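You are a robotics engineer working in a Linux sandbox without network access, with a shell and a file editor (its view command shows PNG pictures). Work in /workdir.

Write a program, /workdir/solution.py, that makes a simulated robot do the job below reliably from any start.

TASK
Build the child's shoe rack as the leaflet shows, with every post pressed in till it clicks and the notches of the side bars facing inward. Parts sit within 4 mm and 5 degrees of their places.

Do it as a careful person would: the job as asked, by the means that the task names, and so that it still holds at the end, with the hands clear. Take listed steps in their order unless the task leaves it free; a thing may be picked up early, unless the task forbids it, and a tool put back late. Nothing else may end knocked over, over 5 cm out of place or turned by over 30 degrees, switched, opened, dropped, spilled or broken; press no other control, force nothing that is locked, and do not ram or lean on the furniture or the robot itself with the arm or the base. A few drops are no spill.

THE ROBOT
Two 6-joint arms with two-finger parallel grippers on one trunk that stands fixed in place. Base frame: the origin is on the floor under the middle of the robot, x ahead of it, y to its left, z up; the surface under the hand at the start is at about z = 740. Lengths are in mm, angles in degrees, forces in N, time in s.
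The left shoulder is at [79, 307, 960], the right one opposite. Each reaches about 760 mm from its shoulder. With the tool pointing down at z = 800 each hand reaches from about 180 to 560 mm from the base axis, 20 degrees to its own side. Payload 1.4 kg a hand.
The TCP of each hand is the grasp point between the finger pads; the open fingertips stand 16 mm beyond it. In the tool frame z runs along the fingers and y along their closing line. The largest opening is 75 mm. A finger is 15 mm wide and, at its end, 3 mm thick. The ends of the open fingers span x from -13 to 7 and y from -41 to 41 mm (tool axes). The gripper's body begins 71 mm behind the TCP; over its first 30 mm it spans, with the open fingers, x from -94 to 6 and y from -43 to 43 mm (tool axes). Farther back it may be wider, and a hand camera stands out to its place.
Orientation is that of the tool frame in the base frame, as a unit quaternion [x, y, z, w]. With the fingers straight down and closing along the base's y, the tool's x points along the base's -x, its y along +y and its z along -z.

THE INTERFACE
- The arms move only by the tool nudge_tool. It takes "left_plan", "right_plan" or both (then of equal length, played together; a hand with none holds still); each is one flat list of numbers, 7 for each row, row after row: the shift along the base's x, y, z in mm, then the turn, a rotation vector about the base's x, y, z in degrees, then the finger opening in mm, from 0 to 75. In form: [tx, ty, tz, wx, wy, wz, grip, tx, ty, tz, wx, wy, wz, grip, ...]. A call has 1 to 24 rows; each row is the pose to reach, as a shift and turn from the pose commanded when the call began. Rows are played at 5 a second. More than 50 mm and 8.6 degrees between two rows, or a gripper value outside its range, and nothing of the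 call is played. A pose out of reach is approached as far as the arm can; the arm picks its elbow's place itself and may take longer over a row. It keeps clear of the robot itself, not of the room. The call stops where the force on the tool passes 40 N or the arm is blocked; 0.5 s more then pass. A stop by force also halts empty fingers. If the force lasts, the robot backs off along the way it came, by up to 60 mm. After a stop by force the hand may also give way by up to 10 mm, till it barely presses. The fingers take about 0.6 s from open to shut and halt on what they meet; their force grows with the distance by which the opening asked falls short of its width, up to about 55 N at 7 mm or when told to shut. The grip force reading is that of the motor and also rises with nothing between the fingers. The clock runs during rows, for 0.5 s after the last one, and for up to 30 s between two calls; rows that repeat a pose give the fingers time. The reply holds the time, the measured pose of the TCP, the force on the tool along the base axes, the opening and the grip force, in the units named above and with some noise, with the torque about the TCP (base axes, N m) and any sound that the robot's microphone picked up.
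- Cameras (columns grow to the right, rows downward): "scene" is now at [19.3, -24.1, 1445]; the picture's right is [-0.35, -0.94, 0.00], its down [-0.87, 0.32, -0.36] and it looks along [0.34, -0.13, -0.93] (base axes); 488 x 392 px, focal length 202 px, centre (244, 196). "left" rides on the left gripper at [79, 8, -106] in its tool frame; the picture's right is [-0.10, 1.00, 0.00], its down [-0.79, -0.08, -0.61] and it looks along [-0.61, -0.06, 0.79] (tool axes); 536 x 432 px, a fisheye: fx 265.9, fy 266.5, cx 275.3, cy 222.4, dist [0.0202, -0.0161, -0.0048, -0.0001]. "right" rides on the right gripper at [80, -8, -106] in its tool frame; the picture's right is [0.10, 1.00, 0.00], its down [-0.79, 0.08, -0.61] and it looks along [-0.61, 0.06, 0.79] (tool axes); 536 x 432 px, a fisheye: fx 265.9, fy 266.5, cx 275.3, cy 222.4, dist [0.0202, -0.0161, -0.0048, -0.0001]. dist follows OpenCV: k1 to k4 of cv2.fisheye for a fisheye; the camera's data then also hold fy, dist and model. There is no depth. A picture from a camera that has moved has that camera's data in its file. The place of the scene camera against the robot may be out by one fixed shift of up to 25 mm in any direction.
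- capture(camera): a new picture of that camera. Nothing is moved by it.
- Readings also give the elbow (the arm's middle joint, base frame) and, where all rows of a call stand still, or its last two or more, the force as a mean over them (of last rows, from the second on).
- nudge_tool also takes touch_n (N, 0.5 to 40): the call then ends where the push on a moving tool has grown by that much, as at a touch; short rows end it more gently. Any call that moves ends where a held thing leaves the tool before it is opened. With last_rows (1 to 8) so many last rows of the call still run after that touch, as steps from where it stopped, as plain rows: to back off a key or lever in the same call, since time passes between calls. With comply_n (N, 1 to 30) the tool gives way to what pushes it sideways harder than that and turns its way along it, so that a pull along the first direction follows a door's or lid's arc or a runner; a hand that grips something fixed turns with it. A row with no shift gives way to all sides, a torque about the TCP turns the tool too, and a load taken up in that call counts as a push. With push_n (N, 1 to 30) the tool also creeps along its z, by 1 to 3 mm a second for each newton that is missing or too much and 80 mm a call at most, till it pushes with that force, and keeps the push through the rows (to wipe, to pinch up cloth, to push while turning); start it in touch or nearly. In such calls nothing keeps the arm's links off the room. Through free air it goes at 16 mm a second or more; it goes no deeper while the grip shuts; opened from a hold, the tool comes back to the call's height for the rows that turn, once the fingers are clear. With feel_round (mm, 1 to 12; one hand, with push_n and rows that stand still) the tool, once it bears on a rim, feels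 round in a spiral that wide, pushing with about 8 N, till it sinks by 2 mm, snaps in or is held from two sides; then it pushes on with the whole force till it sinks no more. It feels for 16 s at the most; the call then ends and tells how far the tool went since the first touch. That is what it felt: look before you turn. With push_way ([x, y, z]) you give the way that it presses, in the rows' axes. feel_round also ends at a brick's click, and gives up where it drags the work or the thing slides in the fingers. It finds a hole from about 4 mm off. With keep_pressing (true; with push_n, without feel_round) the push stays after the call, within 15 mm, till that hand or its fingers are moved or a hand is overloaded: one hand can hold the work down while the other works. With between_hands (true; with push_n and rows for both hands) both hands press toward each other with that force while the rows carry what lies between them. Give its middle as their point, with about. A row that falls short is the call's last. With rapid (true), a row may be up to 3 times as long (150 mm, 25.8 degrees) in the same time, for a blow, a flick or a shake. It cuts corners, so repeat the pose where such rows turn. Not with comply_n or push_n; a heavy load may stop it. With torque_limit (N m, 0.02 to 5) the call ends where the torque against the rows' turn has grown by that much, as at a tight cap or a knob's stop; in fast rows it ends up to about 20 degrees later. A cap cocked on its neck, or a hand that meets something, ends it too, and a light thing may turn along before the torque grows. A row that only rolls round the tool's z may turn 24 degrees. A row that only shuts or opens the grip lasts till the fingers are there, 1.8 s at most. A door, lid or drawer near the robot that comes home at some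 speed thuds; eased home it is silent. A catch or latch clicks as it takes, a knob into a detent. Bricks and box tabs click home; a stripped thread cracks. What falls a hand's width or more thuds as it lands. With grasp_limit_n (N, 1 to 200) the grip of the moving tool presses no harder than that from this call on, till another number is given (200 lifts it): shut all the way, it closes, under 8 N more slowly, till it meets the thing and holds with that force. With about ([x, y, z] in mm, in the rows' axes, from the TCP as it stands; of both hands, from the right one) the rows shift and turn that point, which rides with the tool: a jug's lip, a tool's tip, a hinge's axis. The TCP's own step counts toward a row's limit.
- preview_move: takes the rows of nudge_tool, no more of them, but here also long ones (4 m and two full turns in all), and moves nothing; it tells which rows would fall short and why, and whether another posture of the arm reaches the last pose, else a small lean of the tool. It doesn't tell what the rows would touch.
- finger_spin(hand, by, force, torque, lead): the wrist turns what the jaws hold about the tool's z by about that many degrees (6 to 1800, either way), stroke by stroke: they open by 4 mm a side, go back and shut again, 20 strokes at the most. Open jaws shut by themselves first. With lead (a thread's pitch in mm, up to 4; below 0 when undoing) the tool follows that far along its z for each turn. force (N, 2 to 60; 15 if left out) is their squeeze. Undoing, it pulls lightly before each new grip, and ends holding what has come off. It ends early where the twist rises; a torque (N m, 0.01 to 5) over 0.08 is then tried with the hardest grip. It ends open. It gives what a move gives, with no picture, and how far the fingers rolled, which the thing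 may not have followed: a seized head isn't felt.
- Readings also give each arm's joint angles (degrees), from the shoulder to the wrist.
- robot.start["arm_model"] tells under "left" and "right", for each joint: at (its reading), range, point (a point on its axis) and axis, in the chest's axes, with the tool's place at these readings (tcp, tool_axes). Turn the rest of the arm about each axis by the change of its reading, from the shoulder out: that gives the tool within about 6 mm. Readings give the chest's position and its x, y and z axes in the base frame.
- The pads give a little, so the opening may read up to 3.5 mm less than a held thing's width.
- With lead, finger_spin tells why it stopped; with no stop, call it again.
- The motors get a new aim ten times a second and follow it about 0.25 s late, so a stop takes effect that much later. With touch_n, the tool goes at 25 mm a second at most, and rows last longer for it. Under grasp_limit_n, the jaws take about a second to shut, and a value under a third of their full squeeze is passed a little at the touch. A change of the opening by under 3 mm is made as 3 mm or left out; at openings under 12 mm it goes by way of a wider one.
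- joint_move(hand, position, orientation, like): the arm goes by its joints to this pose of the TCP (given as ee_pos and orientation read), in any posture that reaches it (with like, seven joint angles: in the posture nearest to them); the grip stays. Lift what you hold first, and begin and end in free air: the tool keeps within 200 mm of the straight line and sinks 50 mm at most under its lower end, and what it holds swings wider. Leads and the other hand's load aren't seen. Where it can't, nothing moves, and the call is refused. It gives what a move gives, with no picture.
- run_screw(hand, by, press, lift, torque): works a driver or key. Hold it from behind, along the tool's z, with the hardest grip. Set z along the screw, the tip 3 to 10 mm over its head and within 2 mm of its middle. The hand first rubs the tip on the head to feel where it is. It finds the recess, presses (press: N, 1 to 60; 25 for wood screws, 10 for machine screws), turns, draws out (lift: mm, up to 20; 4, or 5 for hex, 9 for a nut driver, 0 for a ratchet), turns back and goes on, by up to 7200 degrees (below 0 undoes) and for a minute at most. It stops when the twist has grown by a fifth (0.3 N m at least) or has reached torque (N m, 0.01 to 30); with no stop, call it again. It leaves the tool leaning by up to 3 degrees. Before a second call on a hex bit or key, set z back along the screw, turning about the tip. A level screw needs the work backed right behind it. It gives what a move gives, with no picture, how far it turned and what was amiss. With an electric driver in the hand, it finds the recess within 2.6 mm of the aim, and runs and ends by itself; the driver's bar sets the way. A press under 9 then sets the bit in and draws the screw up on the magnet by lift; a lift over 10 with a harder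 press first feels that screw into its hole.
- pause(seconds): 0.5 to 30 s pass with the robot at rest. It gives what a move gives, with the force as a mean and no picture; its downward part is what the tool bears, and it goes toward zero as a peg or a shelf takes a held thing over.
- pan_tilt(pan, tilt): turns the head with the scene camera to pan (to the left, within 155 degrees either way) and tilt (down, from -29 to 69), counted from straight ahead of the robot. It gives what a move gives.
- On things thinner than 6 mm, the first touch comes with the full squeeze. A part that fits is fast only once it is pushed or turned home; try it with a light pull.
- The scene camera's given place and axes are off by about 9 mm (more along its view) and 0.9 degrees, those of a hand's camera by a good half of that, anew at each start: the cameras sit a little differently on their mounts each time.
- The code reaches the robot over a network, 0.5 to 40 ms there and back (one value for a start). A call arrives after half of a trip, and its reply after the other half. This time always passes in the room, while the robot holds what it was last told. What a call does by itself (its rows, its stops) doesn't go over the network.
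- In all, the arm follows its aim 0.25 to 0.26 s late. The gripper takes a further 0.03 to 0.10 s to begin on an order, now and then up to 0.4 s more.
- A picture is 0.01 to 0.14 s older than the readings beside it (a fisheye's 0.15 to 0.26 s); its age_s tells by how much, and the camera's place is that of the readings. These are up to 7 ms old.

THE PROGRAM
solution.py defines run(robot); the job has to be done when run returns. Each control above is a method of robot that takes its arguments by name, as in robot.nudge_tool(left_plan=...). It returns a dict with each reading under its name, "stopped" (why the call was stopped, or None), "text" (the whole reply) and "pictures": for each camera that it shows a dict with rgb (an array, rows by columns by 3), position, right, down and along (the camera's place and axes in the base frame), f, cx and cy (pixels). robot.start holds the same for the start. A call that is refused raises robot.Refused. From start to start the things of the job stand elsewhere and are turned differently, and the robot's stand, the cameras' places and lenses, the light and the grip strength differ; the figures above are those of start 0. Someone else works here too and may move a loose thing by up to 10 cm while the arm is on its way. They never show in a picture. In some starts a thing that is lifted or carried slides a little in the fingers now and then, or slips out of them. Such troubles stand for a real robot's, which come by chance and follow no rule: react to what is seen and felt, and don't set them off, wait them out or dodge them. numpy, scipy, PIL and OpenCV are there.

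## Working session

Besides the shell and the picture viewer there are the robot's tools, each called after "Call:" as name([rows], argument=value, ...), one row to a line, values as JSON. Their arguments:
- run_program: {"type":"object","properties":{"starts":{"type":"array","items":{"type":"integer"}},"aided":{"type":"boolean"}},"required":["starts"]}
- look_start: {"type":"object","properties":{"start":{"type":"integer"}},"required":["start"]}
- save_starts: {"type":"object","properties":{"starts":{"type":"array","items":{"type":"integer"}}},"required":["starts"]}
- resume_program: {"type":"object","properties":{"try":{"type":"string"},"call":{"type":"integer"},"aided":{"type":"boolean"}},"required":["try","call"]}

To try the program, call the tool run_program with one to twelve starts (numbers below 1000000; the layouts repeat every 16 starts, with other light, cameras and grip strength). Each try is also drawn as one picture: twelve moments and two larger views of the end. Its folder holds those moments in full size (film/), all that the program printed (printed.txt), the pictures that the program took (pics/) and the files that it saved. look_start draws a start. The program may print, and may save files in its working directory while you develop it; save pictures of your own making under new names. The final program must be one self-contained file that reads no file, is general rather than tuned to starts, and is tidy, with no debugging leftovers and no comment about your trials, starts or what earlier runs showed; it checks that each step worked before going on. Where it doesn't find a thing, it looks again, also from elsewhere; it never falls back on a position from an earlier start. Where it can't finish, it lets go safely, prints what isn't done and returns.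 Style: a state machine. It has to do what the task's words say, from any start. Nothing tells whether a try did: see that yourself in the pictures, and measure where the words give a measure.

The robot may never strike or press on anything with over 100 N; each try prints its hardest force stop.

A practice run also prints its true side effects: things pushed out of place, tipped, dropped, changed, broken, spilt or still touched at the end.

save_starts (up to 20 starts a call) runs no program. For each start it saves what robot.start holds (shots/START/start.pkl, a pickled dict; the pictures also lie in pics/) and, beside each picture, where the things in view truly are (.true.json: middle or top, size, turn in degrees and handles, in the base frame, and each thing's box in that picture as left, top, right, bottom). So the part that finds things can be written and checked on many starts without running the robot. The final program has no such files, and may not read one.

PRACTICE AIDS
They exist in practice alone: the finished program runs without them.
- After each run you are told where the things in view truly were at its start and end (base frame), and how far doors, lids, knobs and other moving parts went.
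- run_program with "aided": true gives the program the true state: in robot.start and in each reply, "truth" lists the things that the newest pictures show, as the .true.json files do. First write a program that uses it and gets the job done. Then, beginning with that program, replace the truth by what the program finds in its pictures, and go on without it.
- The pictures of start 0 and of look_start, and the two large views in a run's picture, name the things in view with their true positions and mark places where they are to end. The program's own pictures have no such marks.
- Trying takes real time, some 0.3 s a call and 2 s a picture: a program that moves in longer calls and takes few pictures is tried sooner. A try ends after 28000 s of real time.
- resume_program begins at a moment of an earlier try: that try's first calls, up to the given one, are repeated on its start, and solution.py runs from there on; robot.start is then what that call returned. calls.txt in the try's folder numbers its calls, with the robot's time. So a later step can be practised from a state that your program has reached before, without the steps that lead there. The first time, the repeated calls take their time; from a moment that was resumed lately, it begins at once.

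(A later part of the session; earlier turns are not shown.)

```bash
cd /workdir; cat > dev/x.py <<'EOF'
from ed import sub
sub('src/d_sight.py',
 ('import os\nSW', 'class Fit:'), '',
 '3, SW, SW]', '3, 3, 3]',
 '''        if wider and wider.share > max(fit.share + 0.15, 0.55):
            DBG(view.name, thing, fit, wider)
            return wider
''', '''        if wider and wider.share > 0.55 and wider.share * min(wider.count, fit.count) > (fit.share + 0.15) * fit.count:
            return wider
''')
sub('src/c_belief.py',
 '''        self.seen = self.misses = 0
''', '''        self.seen = self.misses = self.searches = 0
        self.last_seen = np.array([400.0, 300.0])
''',
 '''    def lose(self, thing):
        thing.pose =''', '''    def lose(self, thing):
        thing.last_seen, thing.searches = self.where(thing)[:2, 3], 0
        thing.pose =''')
sub('src/g_plan.py',
 '''def bar_grasps(rows):
    return [Grasp(turn("z", side) @ at(0, 0, 21) @ turn("y", roll) @ pinch([0, along, 0], 90, tilt, depth),
                  46 if abs(roll) > 45 else 38, cost, not roll) for along, tilt, roll, depth, cost in rows for side in (0, 180)]
''', '''def bar_grasps(opening, rows):
    return [Grasp(turn("z", side) @ at(0, 0, 21) @ turn("y", roll) @ pinch([0, along, 0], 90, tilt, depth), opening, cost, not roll)
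            for along, tilt, roll, depth, cost in rows for side in (0, 180)]
''',
 ('BAR_GRASPS = bar_grasps(', 'GRASPS = {'), '''BAR_GRASPS = bar_grasps(38, [
    (0, 0, 0, 4, 0.1), (0, 15, 0, 4, 0), (0, 30, 0, 4, 0.3), (0, 45, 0, 4, 1), (0, -15, 0, 4, 0.6),
    (-21, 0, 0, 4, 0.8), (-21, 30, 0, 4, 0.8), (21, 0, 0, 4, 0.8), (-46, 15, 0, 4, 2), (-46, 45, 0, 4, 3.5),
    *[(along, tilt, 0, 8, 1.2) for along in (-21, 0, 21) for tilt in (-20, -10, 0)], (33, -8, 0, 8, 2), (33, 8, 0, 8, 2),
    *[(0, tilt, side * roll, 9, roll / 6) for tilt in (0, 20) for roll in (15, 26, 37) for side in (-1, 1)]])
BAR_GRASPS += bar_grasps(27, [(along, tilt, 0, 10, 3.5) for along in (-21, 0, 21) for tilt in (-15, 10)])
BAR_GRASPS += bar_grasps(46, [(along, tilt, roll, 9, 2) for along, tilt in ((-50, 35), (50, -20), (-50, 0)) for roll in (-90, 90, 180)])
''',
 '''np.where(gap > 0, (np.maximum(12 - gap, 0) / 6) ** 2, np.inf) + (np.maximum(22 - gaps[-1], 0) / 9) ** 2
''', '''np.where(gap > -self.daring, (np.maximum(12 - gap, 0) / 6) ** 2 + 10 * (gap < 0), np.inf)
            cost[i] += (np.maximum(22 - gaps[-1], 0) / 9) ** 2
''',
 '''        self.random, self.whim, self.shunned = np.random.default_rng(2), 0.0, []
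''', '''        self.random, self.shunned = np.random.default_rng(2), []
        self.whim = self.daring = 0.0
''')
sub('src/h_job.py',
 '''        self.zones, self.reviews, self.searches = {}, [], 0
        self.last_seen = np.array([400.0, 300.0])
''', '''        self.zones, self.reviews = {}, []
''',
 '''        self.last_seen = self.belief.where(part)[:2, 3]
''', '',
 '''        return arm.clicks or self.height() < 7 if seat.kind is POST else self.is_seen_in()
''', '''        if seat.kind is POST:
            return arm.clicks or self.height() < 7
        return self.is_seen_in() or self.push_on(8) or self.push_on(14)

    def push_on(self, force):
        """Pushes a bar that has caught on its way down the posts; whether that brings it home."""
        belief, arm = self.belief, self.arms[self.move.hand]
        gaps = self.misfit(self.move.part, belief.shelf.pose @ self.seat.pose)
        if belief.shelf.misses or norm(gaps[:, :2]).max() > 6 or np.ptp(gaps[:, 2]) > 14:
            return False
        arm.press(arm.q, belief.tool(arm.hand)[:3, 3], force)
        arm.relax(arm.q)
        return self.is_seen_in()
''',
 '''        self.belief.unsettle(part, 0.6)
        self.belief.unsettle(belief.shelf, 0.5)
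''', '''        belief.unsettle(part, 0.6)
        belief.unsettle(belief.shelf, 0.4)
''',
 '''        self.belief.unsettle(self.belief.shelf, 0.5)
        self.look(move.hand)
''', '''        self.belief.unsettle(self.belief.shelf, 0.4)
        self.look(move.hand)
''',
 '''        for zone in zones[6:] + zones:
            if len(belief.known()) < len(KIT) and self.searches < 6:
                self.searches += 1
''', '''        for zone in zones[6:] + zones[:3]:
            if len(belief.known()) < len(KIT):
''',
 '''        self.planner.whim = min(self.seat.troubles, 3) * 0.7
        if self.seat.part:
''', '''        self.planner.whim, self.planner.daring = 0.7 * min(self.seat.troubles, 3), max(self.seat.troubles - 2, 0)
        if any(t.pose is None and t.searches < 2 for t in self.belief.things):
            return "search"
        if self.seat.part:
''',
 ('        """Looks over the table for a missing part, first near', '        return "choose"\n\n    def pick'),
 '''        """Looks over the table for a missing part, first where it was last seen."""
        part = min((t for t in self.belief.things if t.pose is None), key=lambda t: t.searches)
        part.searches += 1
        self.seat.troubles += part.searches % 4 == 0
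        if self.seat.troubles > self.PATIENCE:
            raise Trouble(f"no {self.seat.kind.name} is to be found")
        self.zones.setdefault(tuple(part.last_seen), [])
        zone = min(self.zones, key=lambda z: norm(z - part.last_seen) + 130 * len(self.zones[z]))
        self.look_over("left" if zone[1] + 30 * (-1) ** part.searches > 0 else "right", zone)
''',
 '''            self.arms[move.hand].withdraw(UP, height - self.height() + 8)
''', '''            self.arms[move.hand].withdraw(UP, height - self.height() + 8)
            self.belief.unsettle(part, 0.5)
            self.look(watcher)
''')
EOF
(cd dev && python x.py) && sed -i 's/self\.belief\.unsettle(belief\.shelf/belief.unsettle(belief.shelf/' src/h_job.py && ./mk.sh && cat dev/fk.sh && timeout 500 python dev/fake.py 0v 4 2>&1 | tail -15
```

```text
#!/bin/bash
# fk.sh flip  (background, both cores)
export OMP_NUM_THREADS=1
python fake.py $1 0 1 2 3 4 5 6 7 > f0.txt 2>&1 & sleep 2; python fake.py $1 8 9 10 11 12 13 14 15 > f1.txt 2>&1; wait; ./fs.sh
   upper middle rail secure 0.1s 274 95 ('right', np.float64(3.4), array([444.48, -39.54, 998.99]), array([ 0.51,  0.27, -0.81]))
   upper near rail choose 0.4s 274 95 ('right', np.float64(8.4), array([ 428.2, -339. ,  768.5]), array([ 0.,  0., -1.]))
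   upper near rail pick 0.5s 279 96 ('right', np.float64(8.4), array([ 428.2, -339. ,  768.5]), array([ 0.,  0., -1.]))
   upper near rail carry 0.3s 279 96 ('right', np.float64(4.6), array([ 395.4 ,  -73.29, 1004.88]), array([ 0.5 , -0.07, -0.87]))
   upper near rail lay 0.9s 285 97 ('right', np.float64(4.6), array([ 395.4 ,  -73.29, 1004.88]), array([ 0.5 , -0.07, -0.87]))
   upper near rail secure 0.0s 287 97 ('right', np.float64(4.6), array([ 395.4 ,  -73.29, 1004.88]), array([ 0.5 , -0.07, -0.87]))
   upper far rail choose 0.0s 287 97 ('right', np.float64(4.6), array([ 395.4 ,  -73.29, 1004.88]), array([ 0.5 , -0.07, -0.87]))
   upper far rail check_rails 1.9s 293 103 ('right', np.float64(4.6), array([ 395.4 ,  -73.29, 1004.88]), array([ 0.5 , -0.07, -0.87]))
   upper far rail choose 0.0s 293 103 ('right', np.float64(4.6), array([ 395.4 ,  -73.29, 1004.88]), array([ 0.5 , -0.07, -0.87]))
   upper far rail recover 0.0s 293 103 ('right', np.float64(4.6), array([ 395.4 ,  -73.29, 1004.88]), array([ 0.5 , -0.07, -0.87]))
   upper far rail recover 0.0s 294 103 ('right', np.float64(4.6), array([ 395.4 ,  -73.29, 1004.88]), array([ 0.5 , -0.07, -0.87]))
The rack is built.
   upper far rail finish 0.2s 295 103 ('right', np.float64(4.6), array([ 395.4 ,  -73.29, 1004.88]), array([ 0.5 , -0.07, -0.87]))
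L4 78s calls 295 pics 103 rows 2610 worst (-3, 'pick', 'upper middle rail', 'right') Ppl1 fl1 Ppl7 hl fr0 Ppl0 fl0 Ppl1 fl1 Mpl5 fl1 Mpl6 sl Mpl1 fl0 Rpr3 lr Rpr2 lr Rpr2 lr b1 b1 b1 b1 b1 b1 Tpl7 sl Ppl2 fl1 Ppl7 hl fr0 Ppl1 fl0 Ppl3 fl2 Tpl2 fl0 Tpr2 fr0 Rpr8 lr Rpr8 lr Rpr8 lr b0 b0 b0 b0 b0 b0 b1 b1 b1 b0 b0 b0 b1 b1 b0 b1
MB 497
```

Call:
run_program(starts=[0,2,3,5,6,7,9,11,12,13,14,15], aided=true)

```text
start 0: the program crashed; ended at 5 s after 5 calls; force stops 0; side effects: none; picture: runs/023_start0/film.png
truly, at the start (base frame, mm): bottom shelf middle [357.0, -115.0, 753.0], turned -89.0 degrees; middle side bar middle [251.0, 298.0, 760.0], turned -92.0 degrees; middle side bar middle [241.0, 139.0, 760.0], turned 96.0 degrees; rack rail middle [325.0, -359.0, 758.0], turned 0.0 degrees; rack rail middle [325.0, -399.0, 758.0], turned 0.0 degrees; rack rail middle [325.0, -439.0, 758.0], turned 0.0 degrees; top side bar middle [241.0, 203.0, 759.0], turned -85.0 degrees; top side bar middle [287.0, 86.0, 759.0], turned 88.0 degrees; rack rail middle [325.0, -479.0, 758.0], turned 0.0 degrees; rack rail middle [325.0, -519.0, 758.0], turned 0.0 degrees; rack rail middle [325.0, -559.0, 758.0], turned 0.0 degrees; rack post middle [415.0, 274.0, 807.0], turned -87.0 degrees; rack post middle [417.0, 224.0, 807.0], turned -87.0 degrees; rack post middle [420.0, 174.0, 807.0], turned -87.0 degrees; rack post middle [422.0, 124.0, 807.0], turned -87.0 degrees; rack post middle [465.0, 276.0, 807.0], turned -87.0 degrees
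truly, at the end (base frame, mm): bottom shelf middle [357.0, -115.0, 753.0], turned -89.0 degrees; middle side bar middle [251.0, 298.0, 760.0], turned -92.0 degrees; middle side bar middle [241.0, 139.0, 760.0], turned 96.0 degrees; rack rail middle [325.0, -359.0, 758.0], turned 0.0 degrees; rack rail middle [325.0, -399.0, 758.0], turned 0.0 degrees; rack rail middle [325.0, -439.0, 758.0], turned 0.0 degrees; top side bar middle [241.0, 203.0, 759.0], turned -85.0 degrees; top side bar middle [287.0, 86.0, 759.0], turned 88.0 degrees; rack rail middle [325.0, -479.0, 758.0], turned 0.0 degrees; rack rail middle [325.0, -519.0, 758.0], turned 0.0 degrees; rack rail middle [325.0, -559.0, 758.0], turned 0.0 degrees; rack post middle [415.0, 274.0, 807.0], turned -87.0 degrees; rack post middle [417.0, 224.0, 807.0], turned -87.0 degrees; rack post middle [420.0, 174.0, 807.0], turned -87.0 degrees; rack post middle [422.0, 124.0, 807.0], turned -87.0 degrees; rack post middle [465.0, 276.0, 807.0], turned -87.0 degrees
solution.py:969: RuntimeWarning: invalid value encountered in sqrt
  reach = np.clip(1.5 + 1.5 * np.sqrt(np.sum(J @ unsure * J, 1)), 2, 18)
Traceback (most recent call last):
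  File "solution.py", line 2727, in run
    else: Job(robot).run()
          ~~~~~~~~~~~~~~^^
  File "solution.py", line 2029, in run
    state = getattr(self, state)()
  File "solution.py", line 2717, in state
    try: return f(s)
                ~^^^
  File "solution.py", line 2338, in survey
    self.sight.discover(overview, (150, 700))
    ~~~~~~~~~~~~~~~~~~~^^^^^^^^^^^^^^^^^^^^^^
  File "solution.py", line 1227, in discover
    self.follow_all(view, belief.group(missing.pop(0)))
    ~~~~~~~~~~~~~~~^^^^^^^^^^^^^^^^^^^^^^^^^^^^^^^^^^^^
  File "solution.py", line 1061, in follow_all
    return {thing: self.follow(view, thing) for thing in sorted(things, key=prominence, reverse=True)}
                   ~~~~~~~~~~~^^^^^^^^^^^^^
  File "solution.py", line 2692, in follow
    FITS[t] = f = _follow(s, view, t); return f
                  ~~~~~~~^^^^^^^^^^^^
  File "solution.py", line 1038, in follow
    fit = self.fit_known(view, thing)
  File "solution.py", line 1018, in fit_known
    fit, narrow = attempt(), belief.P.copy()
                  ~~~~~~~^^
  File "solution.py", line 1016, in attempt
    return self.fit(view, thing.kind, X, doubt, surroundings, thing.hand == view.name)
           ~~~~~~~~^^^^^^^^^^^^^^^^^^^^^^^^^^^^^^^^^^^^^^^^^^^^^^^^^^^^^^^^^^^^^^^^^^^
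  File "solution.py", line 970, in fit
    offset, found = view.edges(uv, normal, kind.colour, reach)
                    ~~~~~~~~~~^^^^^^^^^^^^^^^^^^^^^^^^^^^^^^^^
  File "solution.py", line 814, in edges
    steps = np.arange(-reach.max() - 3, reach.max() + 6, 0.5)
ValueError: arange: cannot compute length

start 2: the program crashed; ended at 6 s after 5 calls; force stops 0; side effects: none; picture: runs/023_start2/film.png
truly, at the start (base frame, mm): bottom shelf middle [369.0, 33.0, 753.0], turned -86.0 degrees; middle side bar middle [289.0, 489.0, 760.0], turned 66.0 degrees; middle side bar middle [244.0, 280.0, 760.0], turned 72.0 degrees; rack rail middle [324.0, -202.0, 758.0], turned -2.0 degrees; rack rail middle [323.0, -242.0, 758.0], turned -2.0 degrees; rack rail middle [322.0, -282.0, 758.0], turned -2.0 degrees; top side bar middle [242.0, 395.0, 759.0], turned -85.0 degrees; top side bar middle [214.0, 43.0, 759.0], turned -1.0 degrees; rack rail middle [321.0, -322.0, 758.0], turned -2.0 degrees; rack rail middle [319.0, -362.0, 758.0], turned -2.0 degrees; rack rail middle [318.0, -402.0, 758.0], turned -2.0 degrees; rack post middle [440.0, 428.0, 807.0], turned -98.0 degrees; rack post middle [434.0, 379.0, 807.0], turned -98.0 degrees; rack post middle [427.0, 329.0, 807.0], turned -98.0 degrees; rack post middle [420.0, 279.0, 807.0], turned -98.0 degrees; rack post middle [490.0, 421.0, 807.0], turned -98.0 degrees
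truly, at the end (base frame, mm): bottom shelf middle [369.0, 33.0, 753.0], turned -86.0 degrees; middle side bar middle [289.0, 489.0, 760.0], turned 66.0 degrees; middle side bar middle [244.0, 280.0, 760.0], turned 72.0 degrees; rack rail middle [324.0, -202.0, 758.0], turned -2.0 degrees; rack rail middle [323.0, -242.0, 758.0], turned -2.0 degrees; rack rail middle [322.0, -282.0, 758.0], turned -2.0 degrees; top side bar middle [242.0, 395.0, 759.0], turned -85.0 degrees; top side bar middle [214.0, 43.0, 759.0], turned -1.0 degrees; rack rail middle [321.0, -322.0, 758.0], turned -2.0 degrees; rack rail middle [319.0, -362.0, 758.0], turned -2.0 degrees; rack rail middle [318.0, -402.0, 758.0], turned -2.0 degrees; rack post middle [440.0, 428.0, 807.0], turned -98.0 degrees; rack post middle [434.0, 379.0, 807.0], turned -98.0 degrees; rack post middle [427.0, 329.0, 807.0], turned -98.0 degrees; rack post middle [420.0, 279.0, 807.0], turned -98.0 degrees; rack post middle [490.0, 421.0, 807.0], turned -98.0 degrees
solution.py:969: RuntimeWarning: invalid value encountered in sqrt
  reach = np.clip(1.5 + 1.5 * np.sqrt(np.sum(J @ unsure * J, 1)), 2, 18)
Traceback (most recent call last):
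  File "solution.py", line 2727, in run
    else: Job(robot).run()
          ~~~~~~~~~~~~~~^^
  File "solution.py", line 2029, in run
    state = getattr(self, state)()
  File "solution.py", line 2717, in state
    try: return f(s)
                ~^^^
  File "solution.py", line 2338, in survey
    self.sight.discover(overview, (150, 700))
    ~~~~~~~~~~~~~~~~~~~^^^^^^^^^^^^^^^^^^^^^^
  File "solution.py", line 1227, in discover
    self.follow_all(view, belief.group(missing.pop(0)))
    ~~~~~~~~~~~~~~~^^^^^^^^^^^^^^^^^^^^^^^^^^^^^^^^^^^^
  File "solution.py", line 1061, in follow_all
    return {thing: self.follow(view, thing) for thing in sorted(things, key=prominence, reverse=True)}
                   ~~~~~~~~~~~^^^^^^^^^^^^^
  File "solution.py", line 2692, in follow
    FITS[t] = f = _follow(s, view, t); return f
                  ~~~~~~~^^^^^^^^^^^^
  File "solution.py", line 1038, in follow
    fit = self.fit_known(view, thing)
  File "solution.py", line 1018, in fit_known
    fit, narrow = attempt(), belief.P.copy()
                  ~~~~~~~^^
  File "solution.py", line 1016, in attempt
    return self.fit(view, thing.kind, X, doubt, surroundings, thing.hand == view.name)
           ~~~~~~~~^^^^^^^^^^^^^^^^^^^^^^^^^^^^^^^^^^^^^^^^^^^^^^^^^^^^^^^^^^^^^^^^^^^
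  File "solution.py", line 970, in fit
    offset, found = view.edges(uv, normal, kind.colour, reach)
                    ~~~~~~~~~~^^^^^^^^^^^^^^^^^^^^^^^^^^^^^^^^
  File "solution.py", line 814, in edges
    steps = np.arange(-reach.max() - 3, reach.max() + 6, 0.5)
ValueError: arange: cannot compute length

start 3: the program crashed; ended at 17 s after 13 calls; force stops 0; side effects: none; picture: runs/023_start3/film.png
truly, at the start (base frame, mm): bottom shelf middle [451.0, -72.0, 753.0], turned -100.0 degrees; middle side bar middle [449.0, 381.0, 760.0], turned 29.0 degrees; middle side bar middle [415.0, 200.0, 760.0], turned 97.0 degrees; rack rail middle [475.0, -308.0, 758.0], turned 0.0 degrees; rack rail middle [475.0, -348.0, 758.0], turned 0.0 degrees; rack rail middle [475.0, -388.0, 758.0], turned 0.0 degrees; top side bar middle [677.0, 175.0, 759.0], turned -10.0 degrees; top side bar middle [414.0, 143.0, 759.0], turned 88.0 degrees; rack rail middle [475.0, -428.0, 758.0], turned 0.0 degrees; rack rail middle [475.0, -468.0, 758.0], turned 0.0 degrees; rack rail middle [475.0, -508.0, 758.0], turned 0.0 degrees; rack post middle [559.0, 310.0, 807.0], turned -92.0 degrees; rack post middle [558.0, 260.0, 807.0], turned -92.0 degrees; rack post middle [556.0, 210.0, 807.0], turned -92.0 degrees; rack post middle [554.0, 160.0, 807.0], turned -92.0 degrees; rack post middle [609.0, 308.0, 807.0], turned -92.0 degrees
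truly, at the end (base frame, mm): bottom shelf middle [451.0, -72.0, 753.0], turned -100.0 degrees; middle side bar middle [449.0, 381.0, 760.0], turned 29.0 degrees; middle side bar middle [415.0, 200.0, 760.0], turned 97.0 degrees; rack rail middle [475.0, -308.0, 758.0], turned 0.0 degrees; rack rail middle [475.0, -348.0, 758.0], turned 0.0 degrees; rack rail middle [475.0, -388.0, 758.0], turned 0.0 degrees; top side bar middle [677.0, 175.0, 759.0], turned -10.0 degrees; top side bar middle [414.0, 143.0, 759.0], turned 88.0 degrees; rack rail middle [475.0, -428.0, 758.0], turned 0.0 degrees; rack rail middle [475.0, -468.0, 758.0], turned 0.0 degrees; rack rail middle [475.0, -508.0, 758.0], turned 0.0 degrees; rack post middle [559.0, 310.0, 807.0], turned -92.0 degrees; rack post middle [558.0, 260.0, 807.0], turned -92.0 degrees; rack post middle [556.0, 210.0, 807.0], turned -92.0 degrees; rack post middle [554.0, 160.0, 807.0], turned -92.0 degrees; rack post middle [609.0, 308.0, 807.0], turned -92.0 degrees
p.clip(1.5 + 1.5 * np.sqrt(np.sum(J @ unsure * J, 1)), 2, 18)
Traceback (most recent call last):
  File "solution.py", line 2727, in run
    else: Job(robot).run()
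          ~~~~~~~~~~~~~~^^
  File "solution.py", line 2029, in run
    state = getattr(self, state)()
  File "solution.py", line 2717, in state
    try: return f(s)
                ~^^^
  File "solution.py", line 2349, in survey
    views = [view for view in (self.look_over(hand, zone) for zone in tour) if view]
                              ^^^^^^^^^^^^^^^^^^^^^^^^^^^^^^^^^^^^^^^^^^^^^
  File "solution.py", line 2349, in <genexpr>
    views = [view for view in (self.look_over(hand, zone) for zone in tour) if view]
                               ~~~~~~~~~~~~~~^^^^^^^^^^^^
  File "solution.py", line 2121, in look_over
    view = self.look_at(hand, points, 330, unlike=self.zones[zone])
  File "solution.py", line 2115, in look_at
    return self.look(hand)
           ~~~~~~~~~^^^^^^
  File "solution.py", line 2695, in look
    v = _look(s, hand); b = s.belief
  File "solution.py", line 2098, in look
    self.sight.follow_known(view)
    ~~~~~~~~~~~~~~~~~~~~~~~^^^^^^
  File "solution.py", line 1067, in follow_known
    fits = self.follow_all(view, misses)
  File "solution.py", line 1061, in follow_all
    return {thing: self.follow(view, thing) for thing in sorted(things, key=prominence, reverse=True)}
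                   ~~~~~~~~~~~^^^^^^^^^^^^^
  File "solution.py", line 2692, in follow
    FITS[t] = f = _follow(s, view, t); return f
                  ~~~~~~~^^^^^^^^^^^^
  File "solution.py", line 1038, in follow
    fit = self.fit_known(view, thing)
  File "solution.py", line 1018, in fit_known
    fit, narrow = attempt(), belief.P.copy()
                  ~~~~~~~^^
  File "solution.py", line 1016, in attempt
    return self.fit(view, thing.kind, X, doubt, surroundings, thing.hand == view.name)
           ~~~~~~~~^^^^^^^^^^^^^^^^^^^^^^^^^^^^^^^^^^^^^^^^^^^^^^^^^^^^^^^^^^^^^^^^^^^
  File "solution.py", line 970, in fit
    offset, found = view.edges(uv, normal, kind.colour, reach)
                    ~~~~~~~~~~^^^^^^^^^^^^^^^^^^^^^^^^^^^^^^^^
  File "solution.py", line 814, in edges
    steps = np.arange(-reach.max() - 3, reach.max() + 6, 0.5)
ValueError: arange: cannot compute length

start 5: the program crashed; ended at 5 s after 5 calls; force stops 0; side effects: none; picture: runs/023_start5/film.png
truly, at the start (base frame, mm): bottom shelf middle [317.0, -78.0, 753.0], turned -106.0 degrees; middle side bar middle [240.0, 380.0, 760.0], turned 159.0 degrees; middle side bar middle [246.0, 206.0, 760.0], turned 90.0 degrees; rack rail middle [325.0, -309.0, 758.0], turned 0.0 degrees; rack rail middle [325.0, -349.0, 758.0], turned 0.0 degrees; rack rail middle [325.0, -389.0, 758.0], turned 0.0 degrees; top side bar middle [271.0, 262.0, 759.0], turned -94.0 degrees; top side bar middle [261.0, 150.0, 759.0], turned -85.0 degrees; rack rail middle [325.0, -429.0, 758.0], turned 0.0 degrees; rack rail middle [325.0, -469.0, 758.0], turned 0.0 degrees; rack rail middle [325.0, -509.0, 758.0], turned 0.0 degrees; rack post middle [458.0, 329.0, 807.0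], turned -104.0 degrees; rack post middle [445.0, 280.0, 807.0], turned -104.0 degrees; rack post middle [433.0, 232.0, 807.0], turned -104.0 degrees; rack post middle [421.0, 183.0, 807.0], turned -104.0 degrees; rack post middle [506.0, 317.0, 807.0], turned -104.0 degrees
truly, at the end (base frame, mm): bottom shelf middle [317.0, -78.0, 753.0], turned -106.0 degrees; middle side bar middle [240.0, 380.0, 760.0], turned 159.0 degrees; middle side bar middle [246.0, 206.0, 760.0], turned 90.0 degrees; rack rail middle [325.0, -309.0, 758.0], turned 0.0 degrees; rack rail middle [325.0, -349.0, 758.0], turned 0.0 degrees; rack rail middle [325.0, -389.0, 758.0], turned 0.0 degrees; top side bar middle [271.0, 262.0, 759.0], turned -94.0 degrees; top side bar middle [261.0, 150.0, 759.0], turned -85.0 degrees; rack rail middle [325.0, -429.0, 758.0], turned 0.0 degrees; rack rail middle [325.0, -469.0, 758.0], turned 0.0 degrees; rack rail middle [325.0, -509.0, 758.0], turned 0.0 degrees; rack post middle [458.0, 329.0, 807.0], turned -104.0 degrees; rack post middle [445.0, 280.0, 807.0], turned -104.0 degrees; rack post middle [433.0, 232.0, 807.0], turned -104.0 degrees; rack post middle [421.0, 183.0, 807.0], turned -104.0 degrees; rack post middle [506.0, 317.0, 807.0], turned -104.0 degrees
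solution.py:969: RuntimeWarning: invalid value encountered in sqrt
  reach = np.clip(1.5 + 1.5 * np.sqrt(np.sum(J @ unsure * J, 1)), 2, 18)
Traceback (most recent call last):
  File "solution.py", line 2727, in run
    else: Job(robot).run()
          ~~~~~~~~~~~~~~^^
  File "solution.py", line 2029, in run
    state = getattr(self, state)()
  File "solution.py", line 2717, in state
    try: return f(s)
                ~^^^
  File "solution.py", line 2338, in survey
    self.sight.discover(overview, (150, 700))
    ~~~~~~~~~~~~~~~~~~~^^^^^^^^^^^^^^^^^^^^^^
  File "solution.py", line 1227, in discover
    self.follow_all(view, belief.group(missing.pop(0)))
    ~~~~~~~~~~~~~~~^^^^^^^^^^^^^^^^^^^^^^^^^^^^^^^^^^^^
  File "solution.py", line 1061, in follow_all
    return {thing: self.follow(view, thing) for thing in sorted(things, key=prominence, reverse=True)}
                   ~~~~~~~~~~~^^^^^^^^^^^^^
  File "solution.py", line 2692, in follow
    FITS[t] = f = _follow(s, view, t); return f
                  ~~~~~~~^^^^^^^^^^^^
  File "solution.py", line 1038, in follow
    fit = self.fit_known(view, thing)
  File "solution.py", line 1018, in fit_known
    fit, narrow = attempt(), belief.P.copy()
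                  ~~~~~~~^^
  File "solution.py", line 1016, in attempt
    return self.fit(view, thing.kind, X, doubt, surroundings, thing.hand == view.name)
           ~~~~~~~~^^^^^^^^^^^^^^^^^^^^^^^^^^^^^^^^^^^^^^^^^^^^^^^^^^^^^^^^^^^^^^^^^^^
  File "solution.py", line 970, in fit
    offset, found = view.edges(uv, normal, kind.colour, reach)
                    ~~~~~~~~~~^^^^^^^^^^^^^^^^^^^^^^^^^^^^^^^^
  File "solution.py", line 814, in edges
    steps = np.arange(-reach.max() - 3, reach.max() + 6, 0.5)
ValueError: arange: cannot compute length

start 6: the program crashed; ended at 6 s after 5 calls; force stops 0; side effects: none; picture: runs/023_start6/film.png
truly, at the start (base frame, mm): bottom shelf middle [494.0, 57.0, 753.0], turned -91.0 degrees; middle side bar middle [428.0, 493.0, 760.0], turned 84.0 degrees; middle side bar middle [331.0, 82.0, 760.0], turned 167.0 degrees; rack rail middle [475.0, -159.0, 758.0], turned 0.0 degrees; rack rail middle [475.0, -199.0, 758.0], turned 0.0 degrees; rack rail middle [475.0, -239.0, 758.0], turned 0.0 degrees; top side bar middle [393.0, 428.0, 759.0], turned -97.0 degrees; top side bar middle [399.0, 326.0, 759.0], turned -64.0 degrees; rack rail middle [475.0, -279.0, 758.0], turned 0.0 degrees; rack rail middle [475.0, -319.0, 758.0], turned 0.0 degrees; rack rail middle [475.0, -359.0, 758.0], turned 0.0 degrees; rack post middle [571.0, 427.0, 807.0], turned -90.0 degrees; rack post middle [571.0, 377.0, 807.0], turned -90.0 degrees; rack post middle [571.0, 327.0, 807.0], turned -90.0 degrees; rack post middle [571.0, 277.0, 807.0], turned -90.0 degrees; rack post middle [621.0, 427.0, 807.0], turned -90.0 degrees
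truly, at the end (base frame, mm): bottom shelf middle [494.0, 57.0, 753.0], turned -91.0 degrees; middle side bar middle [428.0, 493.0, 760.0], turned 84.0 degrees; middle side bar middle [331.0, 82.0, 760.0], turned 167.0 degrees; rack rail middle [475.0, -159.0, 758.0], turned 0.0 degrees; rack rail middle [475.0, -199.0, 758.0], turned 0.0 degrees; rack rail middle [475.0, -239.0, 758.0], turned 0.0 degrees; top side bar middle [393.0, 428.0, 759.0], turned -97.0 degrees; top side bar middle [399.0, 326.0, 759.0], turned -64.0 degrees; rack rail middle [475.0, -279.0, 758.0], turned 0.0 degrees; rack rail middle [475.0, -319.0, 758.0], turned 0.0 degrees; rack rail middle [475.0, -359.0, 758.0], turned 0.0 degrees; rack post middle [571.0, 427.0, 807.0], turned -90.0 degrees; rack post middle [571.0, 377.0, 807.0], turned -90.0 degrees; rack post middle [571.0, 327.0, 807.0], turned -90.0 degrees; rack post middle [571.0, 277.0, 807.0], turned -90.0 degrees; rack post middle [621.0, 427.0, 807.0], turned -90.0 degrees
solution.py:969: RuntimeWarning: invalid value encountered in sqrt
  reach = np.clip(1.5 + 1.5 * np.sqrt(np.sum(J @ unsure * J, 1)), 2, 18)
Traceback (most recent call last):
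  File "solution.py", line 2727, in run
    else: Job(robot).run()
          ~~~~~~~~~~~~~~^^
  File "solution.py", line 2029, in run
    state = getattr(self, state)()
  File "solution.py", line 2717, in state
    try: return f(s)
                ~^^^
  File "solution.py", line 2338, in survey
    self.sight.discover(overview, (150, 700))
    ~~~~~~~~~~~~~~~~~~~^^^^^^^^^^^^^^^^^^^^^^
  File "solution.py", line 1227, in discover
    self.follow_all(view, belief.group(missing.pop(0)))
    ~~~~~~~~~~~~~~~^^^^^^^^^^^^^^^^^^^^^^^^^^^^^^^^^^^^
  File "solution.py", line 1061, in follow_all
    return {thing: self.follow(view, thing) for thing in sorted(things, key=prominence, reverse=True)}
                   ~~~~~~~~~~~^^^^^^^^^^^^^
  File "solution.py", line 2692, in follow
    FITS[t] = f = _follow(s, view, t); return f
                  ~~~~~~~^^^^^^^^^^^^
  File "solution.py", line 1038, in follow
    fit = self.fit_known(view, thing)
  File "solution.py", line 1018, in fit_known
    fit, narrow = attempt(), belief.P.copy()
                  ~~~~~~~^^
  File "solution.py", line 1016, in attempt
    return self.fit(view, thing.kind, X, doubt, surroundings, thing.hand == view.name)
           ~~~~~~~~^^^^^^^^^^^^^^^^^^^^^^^^^^^^^^^^^^^^^^^^^^^^^^^^^^^^^^^^^^^^^^^^^^^
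  File "solution.py", line 970, in fit
    offset, found = view.edges(uv, normal, kind.colour, reach)
                    ~~~~~~~~~~^^^^^^^^^^^^^^^^^^^^^^^^^^^^^^^^
  File "solution.py", line 814, in edges
    steps = np.arange(-reach.max() - 3, reach.max() + 6, 0.5)
ValueError: arange: cannot compute length

start 7: the program crashed; ended at 6 s after 5 calls; force stops 0; side effects: none; picture: runs/023_start7/film.png
truly, at the start (base frame, mm): bottom shelf middle [424.0, -10.0, 753.0], turned -86.0 degrees; middle side bar middle [275.0, 436.0, 760.0], turned -180.0 degrees; middle side bar middle [320.0, 252.0, 760.0], turned 90.0 degrees; rack rail middle [272.0, -37.0, 746.0], turned -89.0 degrees; rack rail middle [375.0, -299.0, 758.0], turned 0.0 degrees; rack rail middle [375.0, -339.0, 758.0], turned 0.0 degrees; top side bar middle [301.0, 304.0, 759.0], turned -86.0 degrees; top side bar middle [332.0, 209.0, 759.0], turned 91.0 degrees; rack rail middle [375.0, -379.0, 758.0], turned 0.0 degrees; rack rail middle [375.0, -419.0, 758.0], turned 0.0 degrees; rack rail middle [375.0, -459.0, 758.0], turned 0.0 degrees; rack post middle [483.0, 396.0, 807.0], turned -95.0 degrees; rack post middle [478.0, 346.0, 807.0], turned -95.0 degrees; rack post middle [473.0, 297.0, 807.0], turned -95.0 degrees; rack post middle [468.0, 247.0, 807.0], turned -95.0 degrees; rack post middle [532.0, 391.0, 807.0], turned -95.0 degrees
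truly, at the end (base frame, mm): bottom shelf middle [424.0, -10.0, 753.0], turned -86.0 degrees; middle side bar middle [275.0, 436.0, 760.0], turned -180.0 degrees; middle side bar middle [320.0, 252.0, 760.0], turned 90.0 degrees; rack rail middle [272.0, -37.0, 746.0], turned -89.0 degrees; rack rail middle [375.0, -299.0, 758.0], turned 0.0 degrees; rack rail middle [375.0, -339.0, 758.0], turned 0.0 degrees; top side bar middle [301.0, 304.0, 759.0], turned -86.0 degrees; top side bar middle [332.0, 209.0, 759.0], turned 91.0 degrees; rack rail middle [375.0, -379.0, 758.0], turned 0.0 degrees; rack rail middle [375.0, -419.0, 758.0], turned 0.0 degrees; rack rail middle [375.0, -459.0, 758.0], turned 0.0 degrees; rack post middle [483.0, 396.0, 807.0], turned -95.0 degrees; rack post middle [478.0, 346.0, 807.0], turned -95.0 degrees; rack post middle [473.0, 297.0, 807.0], turned -95.0 degrees; rack post middle [468.0, 247.0, 807.0], turned -95.0 degrees; rack post middle [532.0, 391.0, 807.0], turned -95.0 degrees
solution.py:969: RuntimeWarning: invalid value encountered in sqrt
  reach = np.clip(1.5 + 1.5 * np.sqrt(np.sum(J @ unsure * J, 1)), 2, 18)
Traceback (most recent call last):
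  File "solution.py", line 2727, in run
    else: Job(robot).run()
          ~~~~~~~~~~~~~~^^
  File "solution.py", line 2029, in run
    state = getattr(self, state)()
  File "solution.py", line 2717, in state
    try: return f(s)
                ~^^^
  File "solution.py", line 2338, in survey
    self.sight.discover(overview, (150, 700))
    ~~~~~~~~~~~~~~~~~~~^^^^^^^^^^^^^^^^^^^^^^
  File "solution.py", line 1227, in discover
    self.follow_all(view, belief.group(missing.pop(0)))
    ~~~~~~~~~~~~~~~^^^^^^^^^^^^^^^^^^^^^^^^^^^^^^^^^^^^
  File "solution.py", line 1061, in follow_all
    return {thing: self.follow(view, thing) for thing in sorted(things, key=prominence, reverse=True)}
                   ~~~~~~~~~~~^^^^^^^^^^^^^
  File "solution.py", line 2692, in follow
    FITS[t] = f = _follow(s, view, t); return f
                  ~~~~~~~^^^^^^^^^^^^
  File "solution.py", line 1038, in follow
    fit = self.fit_known(view, thing)
  File "solution.py", line 1018, in fit_known
    fit, narrow = attempt(), belief.P.copy()
                  ~~~~~~~^^
  File "solution.py", line 1016, in attempt
    return self.fit(view, thing.kind, X, doubt, surroundings, thing.hand == view.name)
           ~~~~~~~~^^^^^^^^^^^^^^^^^^^^^^^^^^^^^^^^^^^^^^^^^^^^^^^^^^^^^^^^^^^^^^^^^^^
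  File "solution.py", line 970, in fit
    offset, found = view.edges(uv, normal, kind.colour, reach)
                    ~~~~~~~~~~^^^^^^^^^^^^^^^^^^^^^^^^^^^^^^^^
  File "solution.py", line 814, in edges
    steps = np.arange(-reach.max() - 3, reach.max() + 6, 0.5)
ValueError: arange: cannot compute length

start 9: the program crashed; ended at 6 s after 5 calls; force stops 0; side effects: none; picture: runs/023_start9/film.png
truly, at the start (base frame, mm): bottom shelf middle [429.0, -1.0, 753.0], turned -74.0 degrees; middle side bar middle [442.0, 485.0, 760.0], turned -170.0 degrees; middle side bar middle [345.0, 290.0, 760.0], turned 93.0 degrees; rack rail middle [413.0, -225.0, 758.0], turned 0.0 degrees; rack rail middle [413.0, -265.0, 758.0], turned 0.0 degrees; rack rail middle [413.0, -305.0, 758.0], turned 0.0 degrees; top side bar middle [380.0, 359.0, 759.0], turned -86.0 degrees; top side bar middle [344.0, 240.0, 759.0], turned 90.0 degrees; rack rail middle [413.0, -345.0, 758.0], turned 0.0 degrees; rack rail middle [413.0, -385.0, 758.0], turned 0.0 degrees; rack rail middle [412.0, -425.0, 758.0], turned 0.0 degrees; rack post middle [536.0, 411.0, 807.0], turned -96.0 degrees; rack post middle [530.0, 361.0, 807.0], turned -96.0 degrees; rack post middle [525.0, 312.0, 807.0], turned -96.0 degrees; rack post middle [520.0, 262.0, 807.0], turned -96.0 degrees; rack post middle [585.0, 406.0, 807.0], turned -96.0 degrees
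truly, at the end (base frame, mm): bottom shelf middle [429.0, -1.0, 753.0], turned -74.0 degrees; middle side bar middle [442.0, 485.0, 760.0], turned -170.0 degrees; middle side bar middle [345.0, 290.0, 760.0], turned 93.0 degrees; rack rail middle [413.0, -225.0, 758.0], turned 0.0 degrees; rack rail middle [413.0, -265.0, 758.0], turned 0.0 degrees; rack rail middle [413.0, -305.0, 758.0], turned 0.0 degrees; top side bar middle [380.0, 359.0, 759.0], turned -86.0 degrees; top side bar middle [344.0, 240.0, 759.0], turned 90.0 degrees; rack rail middle [413.0, -345.0, 758.0], turned 0.0 degrees; rack rail middle [413.0, -385.0, 758.0], turned 0.0 degrees; rack rail middle [412.0, -425.0, 758.0], turned 0.0 degrees; rack post middle [536.0, 411.0, 807.0], turned -96.0 degrees; rack post middle [530.0, 361.0, 807.0], turned -96.0 degrees; rack post middle [525.0, 312.0, 807.0], turned -96.0 degrees; rack post middle [520.0, 262.0, 807.0], turned -96.0 degrees; rack post middle [585.0, 406.0, 807.0], turned -96.0 degrees
solution.py:969: RuntimeWarning: invalid value encountered in sqrt
  reach = np.clip(1.5 + 1.5 * np.sqrt(np.sum(J @ unsure * J, 1)), 2, 18)
Traceback (most recent call last):
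  File "solution.py", line 2727, in run
    else: Job(robot).run()
          ~~~~~~~~~~~~~~^^
  File "solution.py", line 2029, in run
    state = getattr(self, state)()
  File "solution.py", line 2717, in state
    try: return f(s)
                ~^^^
  File "solution.py", line 2338, in survey
    self.sight.discover(overview, (150, 700))
    ~~~~~~~~~~~~~~~~~~~^^^^^^^^^^^^^^^^^^^^^^
  File "solution.py", line 1227, in discover
    self.follow_all(view, belief.group(missing.pop(0)))
    ~~~~~~~~~~~~~~~^^^^^^^^^^^^^^^^^^^^^^^^^^^^^^^^^^^^
  File "solution.py", line 1061, in follow_all
    return {thing: self.follow(view, thing) for thing in sorted(things, key=prominence, reverse=True)}
                   ~~~~~~~~~~~^^^^^^^^^^^^^
  File "solution.py", line 2692, in follow
    FITS[t] = f = _follow(s, view, t); return f
                  ~~~~~~~^^^^^^^^^^^^
  File "solution.py", line 1038, in follow
    fit = self.fit_known(view, thing)
  File "solution.py", line 1018, in fit_known
    fit, narrow = attempt(), belief.P.copy()
                  ~~~~~~~^^
  File "solution.py", line 1016, in attempt
    return self.fit(view, thing.kind, X, doubt, surroundings, thing.hand == view.name)
           ~~~~~~~~^^^^^^^^^^^^^^^^^^^^^^^^^^^^^^^^^^^^^^^^^^^^^^^^^^^^^^^^^^^^^^^^^^^
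  File "solution.py", line 970, in fit
    offset, found = view.edges(uv, normal, kind.colour, reach)
                    ~~~~~~~~~~^^^^^^^^^^^^^^^^^^^^^^^^^^^^^^^^
  File "solution.py", line 814, in edges
    steps = np.arange(-reach.max() - 3, reach.max() + 6, 0.5)
ValueError: arange: cannot compute length

start 11: the program crashed; ended at 6 s after 5 calls; force stops 0; side effects: none; picture: runs/023_start11/film.png
truly, at the start (base frame, mm): bottom shelf middle [469.0, -39.0, 753.0], turned -70.0 degrees; middle side bar middle [411.0, 423.0, 760.0], turned -61.0 degrees; middle side bar middle [428.0, 253.0, 760.0], turned 85.0 degrees; rack rail middle [460.0, -282.0, 758.0], turned 1.0 degrees; rack rail middle [461.0, -322.0, 758.0], turned 1.0 degrees; rack rail middle [462.0, -362.0, 758.0], turned 1.0 degrees; top side bar middle [395.0, 314.0, 759.0], turned -82.0 degrees; top side bar middle [419.0, 197.0, 759.0], turned 91.0 degrees; rack rail middle [463.0, -402.0, 758.0], turned 1.0 degrees; rack rail middle [463.0, -442.0, 758.0], turned 1.0 degrees; rack rail middle [464.0, -482.0, 758.0], turned 1.0 degrees; rack post middle [593.0, 373.0, 807.0], turned -104.0 degrees; rack post middle [581.0, 324.0, 807.0], turned -104.0 degrees; rack post middle [569.0, 276.0, 807.0], turned -104.0 degrees; rack post middle [557.0, 227.0, 807.0], turned -104.0 degrees; rack post middle [641.0, 361.0, 807.0], turned -104.0 degrees
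truly, at the end (base frame, mm): bottom shelf middle [469.0, -39.0, 753.0], turned -70.0 degrees; middle side bar middle [411.0, 423.0, 760.0], turned -61.0 degrees; middle side bar middle [428.0, 253.0, 760.0], turned 85.0 degrees; rack rail middle [460.0, -282.0, 758.0], turned 1.0 degrees; rack rail middle [461.0, -322.0, 758.0], turned 1.0 degrees; rack rail middle [462.0, -362.0, 758.0], turned 1.0 degrees; top side bar middle [395.0, 314.0, 759.0], turned -82.0 degrees; top side bar middle [419.0, 197.0, 759.0], turned 91.0 degrees; rack rail middle [463.0, -402.0, 758.0], turned 1.0 degrees; rack rail middle [463.0, -442.0, 758.0], turned 1.0 degrees; rack rail middle [464.0, -482.0, 758.0], turned 1.0 degrees; rack post middle [593.0, 373.0, 807.0], turned -104.0 degrees; rack post middle [581.0, 324.0, 807.0], turned -104.0 degrees; rack post middle [569.0, 276.0, 807.0], turned -104.0 degrees; rack post middle [557.0, 227.0, 807.0], turned -104.0 degrees; rack post middle [641.0, 361.0, 807.0], turned -104.0 degrees
solution.py:969: RuntimeWarning: invalid value encountered in sqrt
  reach = np.clip(1.5 + 1.5 * np.sqrt(np.sum(J @ unsure * J, 1)), 2, 18)
Traceback (most recent call last):
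  File "solution.py", line 2727, in run
    else: Job(robot).run()
          ~~~~~~~~~~~~~~^^
  File "solution.py", line 2029, in run
    state = getattr(self, state)()
  File "solution.py", line 2717, in state
    try: return f(s)
                ~^^^
  File "solution.py", line 2338, in survey
    self.sight.discover(overview, (150, 700))
    ~~~~~~~~~~~~~~~~~~~^^^^^^^^^^^^^^^^^^^^^^
  File "solution.py", line 1227, in discover
    self.follow_all(view, belief.group(missing.pop(0)))
    ~~~~~~~~~~~~~~~^^^^^^^^^^^^^^^^^^^^^^^^^^^^^^^^^^^^
  File "solution.py", line 1061, in follow_all
    return {thing: self.follow(view, thing) for thing in sorted(things, key=prominence, reverse=True)}
                   ~~~~~~~~~~~^^^^^^^^^^^^^
  File "solution.py", line 2692, in follow
    FITS[t] = f = _follow(s, view, t); return f
                  ~~~~~~~^^^^^^^^^^^^
  File "solution.py", line 1038, in follow
    fit = self.fit_known(view, thing)
  File "solution.py", line 1018, in fit_known
    fit, narrow = attempt(), belief.P.copy()
                  ~~~~~~~^^
  File "solution.py", line 1016, in attempt
    return self.fit(view, thing.kind, X, doubt, surroundings, thing.hand == view.name)
           ~~~~~~~~^^^^^^^^^^^^^^^^^^^^^^^^^^^^^^^^^^^^^^^^^^^^^^^^^^^^^^^^^^^^^^^^^^^
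  File "solution.py", line 970, in fit
    offset, found = view.edges(uv, normal, kind.colour, reach)
                    ~~~~~~~~~~^^^^^^^^^^^^^^^^^^^^^^^^^^^^^^^^
  File "solution.py", line 814, in edges
    steps = np.arange(-reach.max() - 3, reach.max() + 6, 0.5)
ValueError: arange: cannot compute length

start 12: the program crashed; ended at 7 s after 5 calls; force stops 0; side effects: none; picture: runs/023_start12/film.png
truly, at the start (base frame, mm): bottom shelf middle [351.0, 36.0, 753.0], turned 96.0 degrees; middle side bar middle [273.0, 462.0, 760.0], turned 21.0 degrees; middle side bar middle [236.0, 295.0, 760.0], turned 91.0 degrees; rack rail middle [316.0, -216.0, 758.0], turned 0.0 degrees; rack rail middle [316.0, -256.0, 758.0], turned 0.0 degrees; rack rail middle [316.0, -296.0, 758.0], turned 0.0 degrees; top side bar middle [257.0, 347.0, 759.0], turned -87.0 degrees; top side bar middle [270.0, 242.0, 759.0], turned 90.0 degrees; rack rail middle [316.0, -336.0, 758.0], turned 0.0 degrees; rack rail middle [315.0, -376.0, 758.0], turned 0.0 degrees; rack rail middle [315.0, -416.0, 758.0], turned 0.0 degrees; rack post middle [401.0, 416.0, 807.0], turned -90.0 degrees; rack post middle [402.0, 366.0, 807.0], turned -90.0 degrees; rack post middle [402.0, 316.0, 807.0], turned -90.0 degrees; rack post middle [402.0, 266.0, 807.0], turned -90.0 degrees; rack post middle [451.0, 416.0, 807.0], turned -90.0 degrees
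truly, at the end (base frame, mm): bottom shelf middle [351.0, 36.0, 753.0], turned 96.0 degrees; middle side bar middle [273.0, 462.0, 760.0], turned 21.0 degrees; middle side bar middle [236.0, 295.0, 760.0], turned 91.0 degrees; rack rail middle [316.0, -216.0, 758.0], turned 0.0 degrees; rack rail middle [316.0, -256.0, 758.0], turned 0.0 degrees; rack rail middle [316.0, -296.0, 758.0], turned 0.0 degrees; top side bar middle [257.0, 347.0, 759.0], turned -87.0 degrees; top side bar middle [270.0, 242.0, 759.0], turned 90.0 degrees; rack rail middle [316.0, -336.0, 758.0], turned 0.0 degrees; rack rail middle [315.0, -376.0, 758.0], turned 0.0 degrees; rack rail middle [315.0, -416.0, 758.0], turned 0.0 degrees; rack post middle [401.0, 416.0, 807.0], turned -90.0 degrees; rack post middle [402.0, 366.0, 807.0], turned -90.0 degrees; rack post middle [402.0, 316.0, 807.0], turned -90.0 degrees; rack post middle [402.0, 266.0, 807.0], turned -90.0 degrees; rack post middle [451.0, 416.0, 807.0], turned -90.0 degrees
solution.py:969: RuntimeWarning: invalid value encountered in sqrt
  reach = np.clip(1.5 + 1.5 * np.sqrt(np.sum(J @ unsure * J, 1)), 2, 18)
Traceback (most recent call last):
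  File "solution.py", line 2727, in run
    else: Job(robot).run()
          ~~~~~~~~~~~~~~^^
  File "solution.py", line 2029, in run
    state = getattr(self, state)()
  File "solution.py", line 2717, in state
    try: return f(s)
                ~^^^
  File "solution.py", line 2338, in survey
    self.sight.discover(overview, (150, 700))
    ~~~~~~~~~~~~~~~~~~~^^^^^^^^^^^^^^^^^^^^^^
  File "solution.py", line 1217, in discover
    finds = [self.locate(view, missing[0], *place) for place in self.candidates(view, missing[0], depths)]
             ~~~~~~~~~~~^^^^^^^^^^^^^^^^^^^^^^^^^^
  File "solution.py", line 1177, in locate
    fit = self.fit(view, kind, back @ frame @ rest, doubt, surroundings)
  File "solution.py", line 970, in fit
    offset, found = view.edges(uv, normal, kind.colour, reach)
                    ~~~~~~~~~~^^^^^^^^^^^^^^^^^^^^^^^^^^^^^^^^
  File "solution.py", line 814, in edges
    steps = np.arange(-reach.max() - 3, reach.max() + 6, 0.5)
ValueError: arange: cannot compute length

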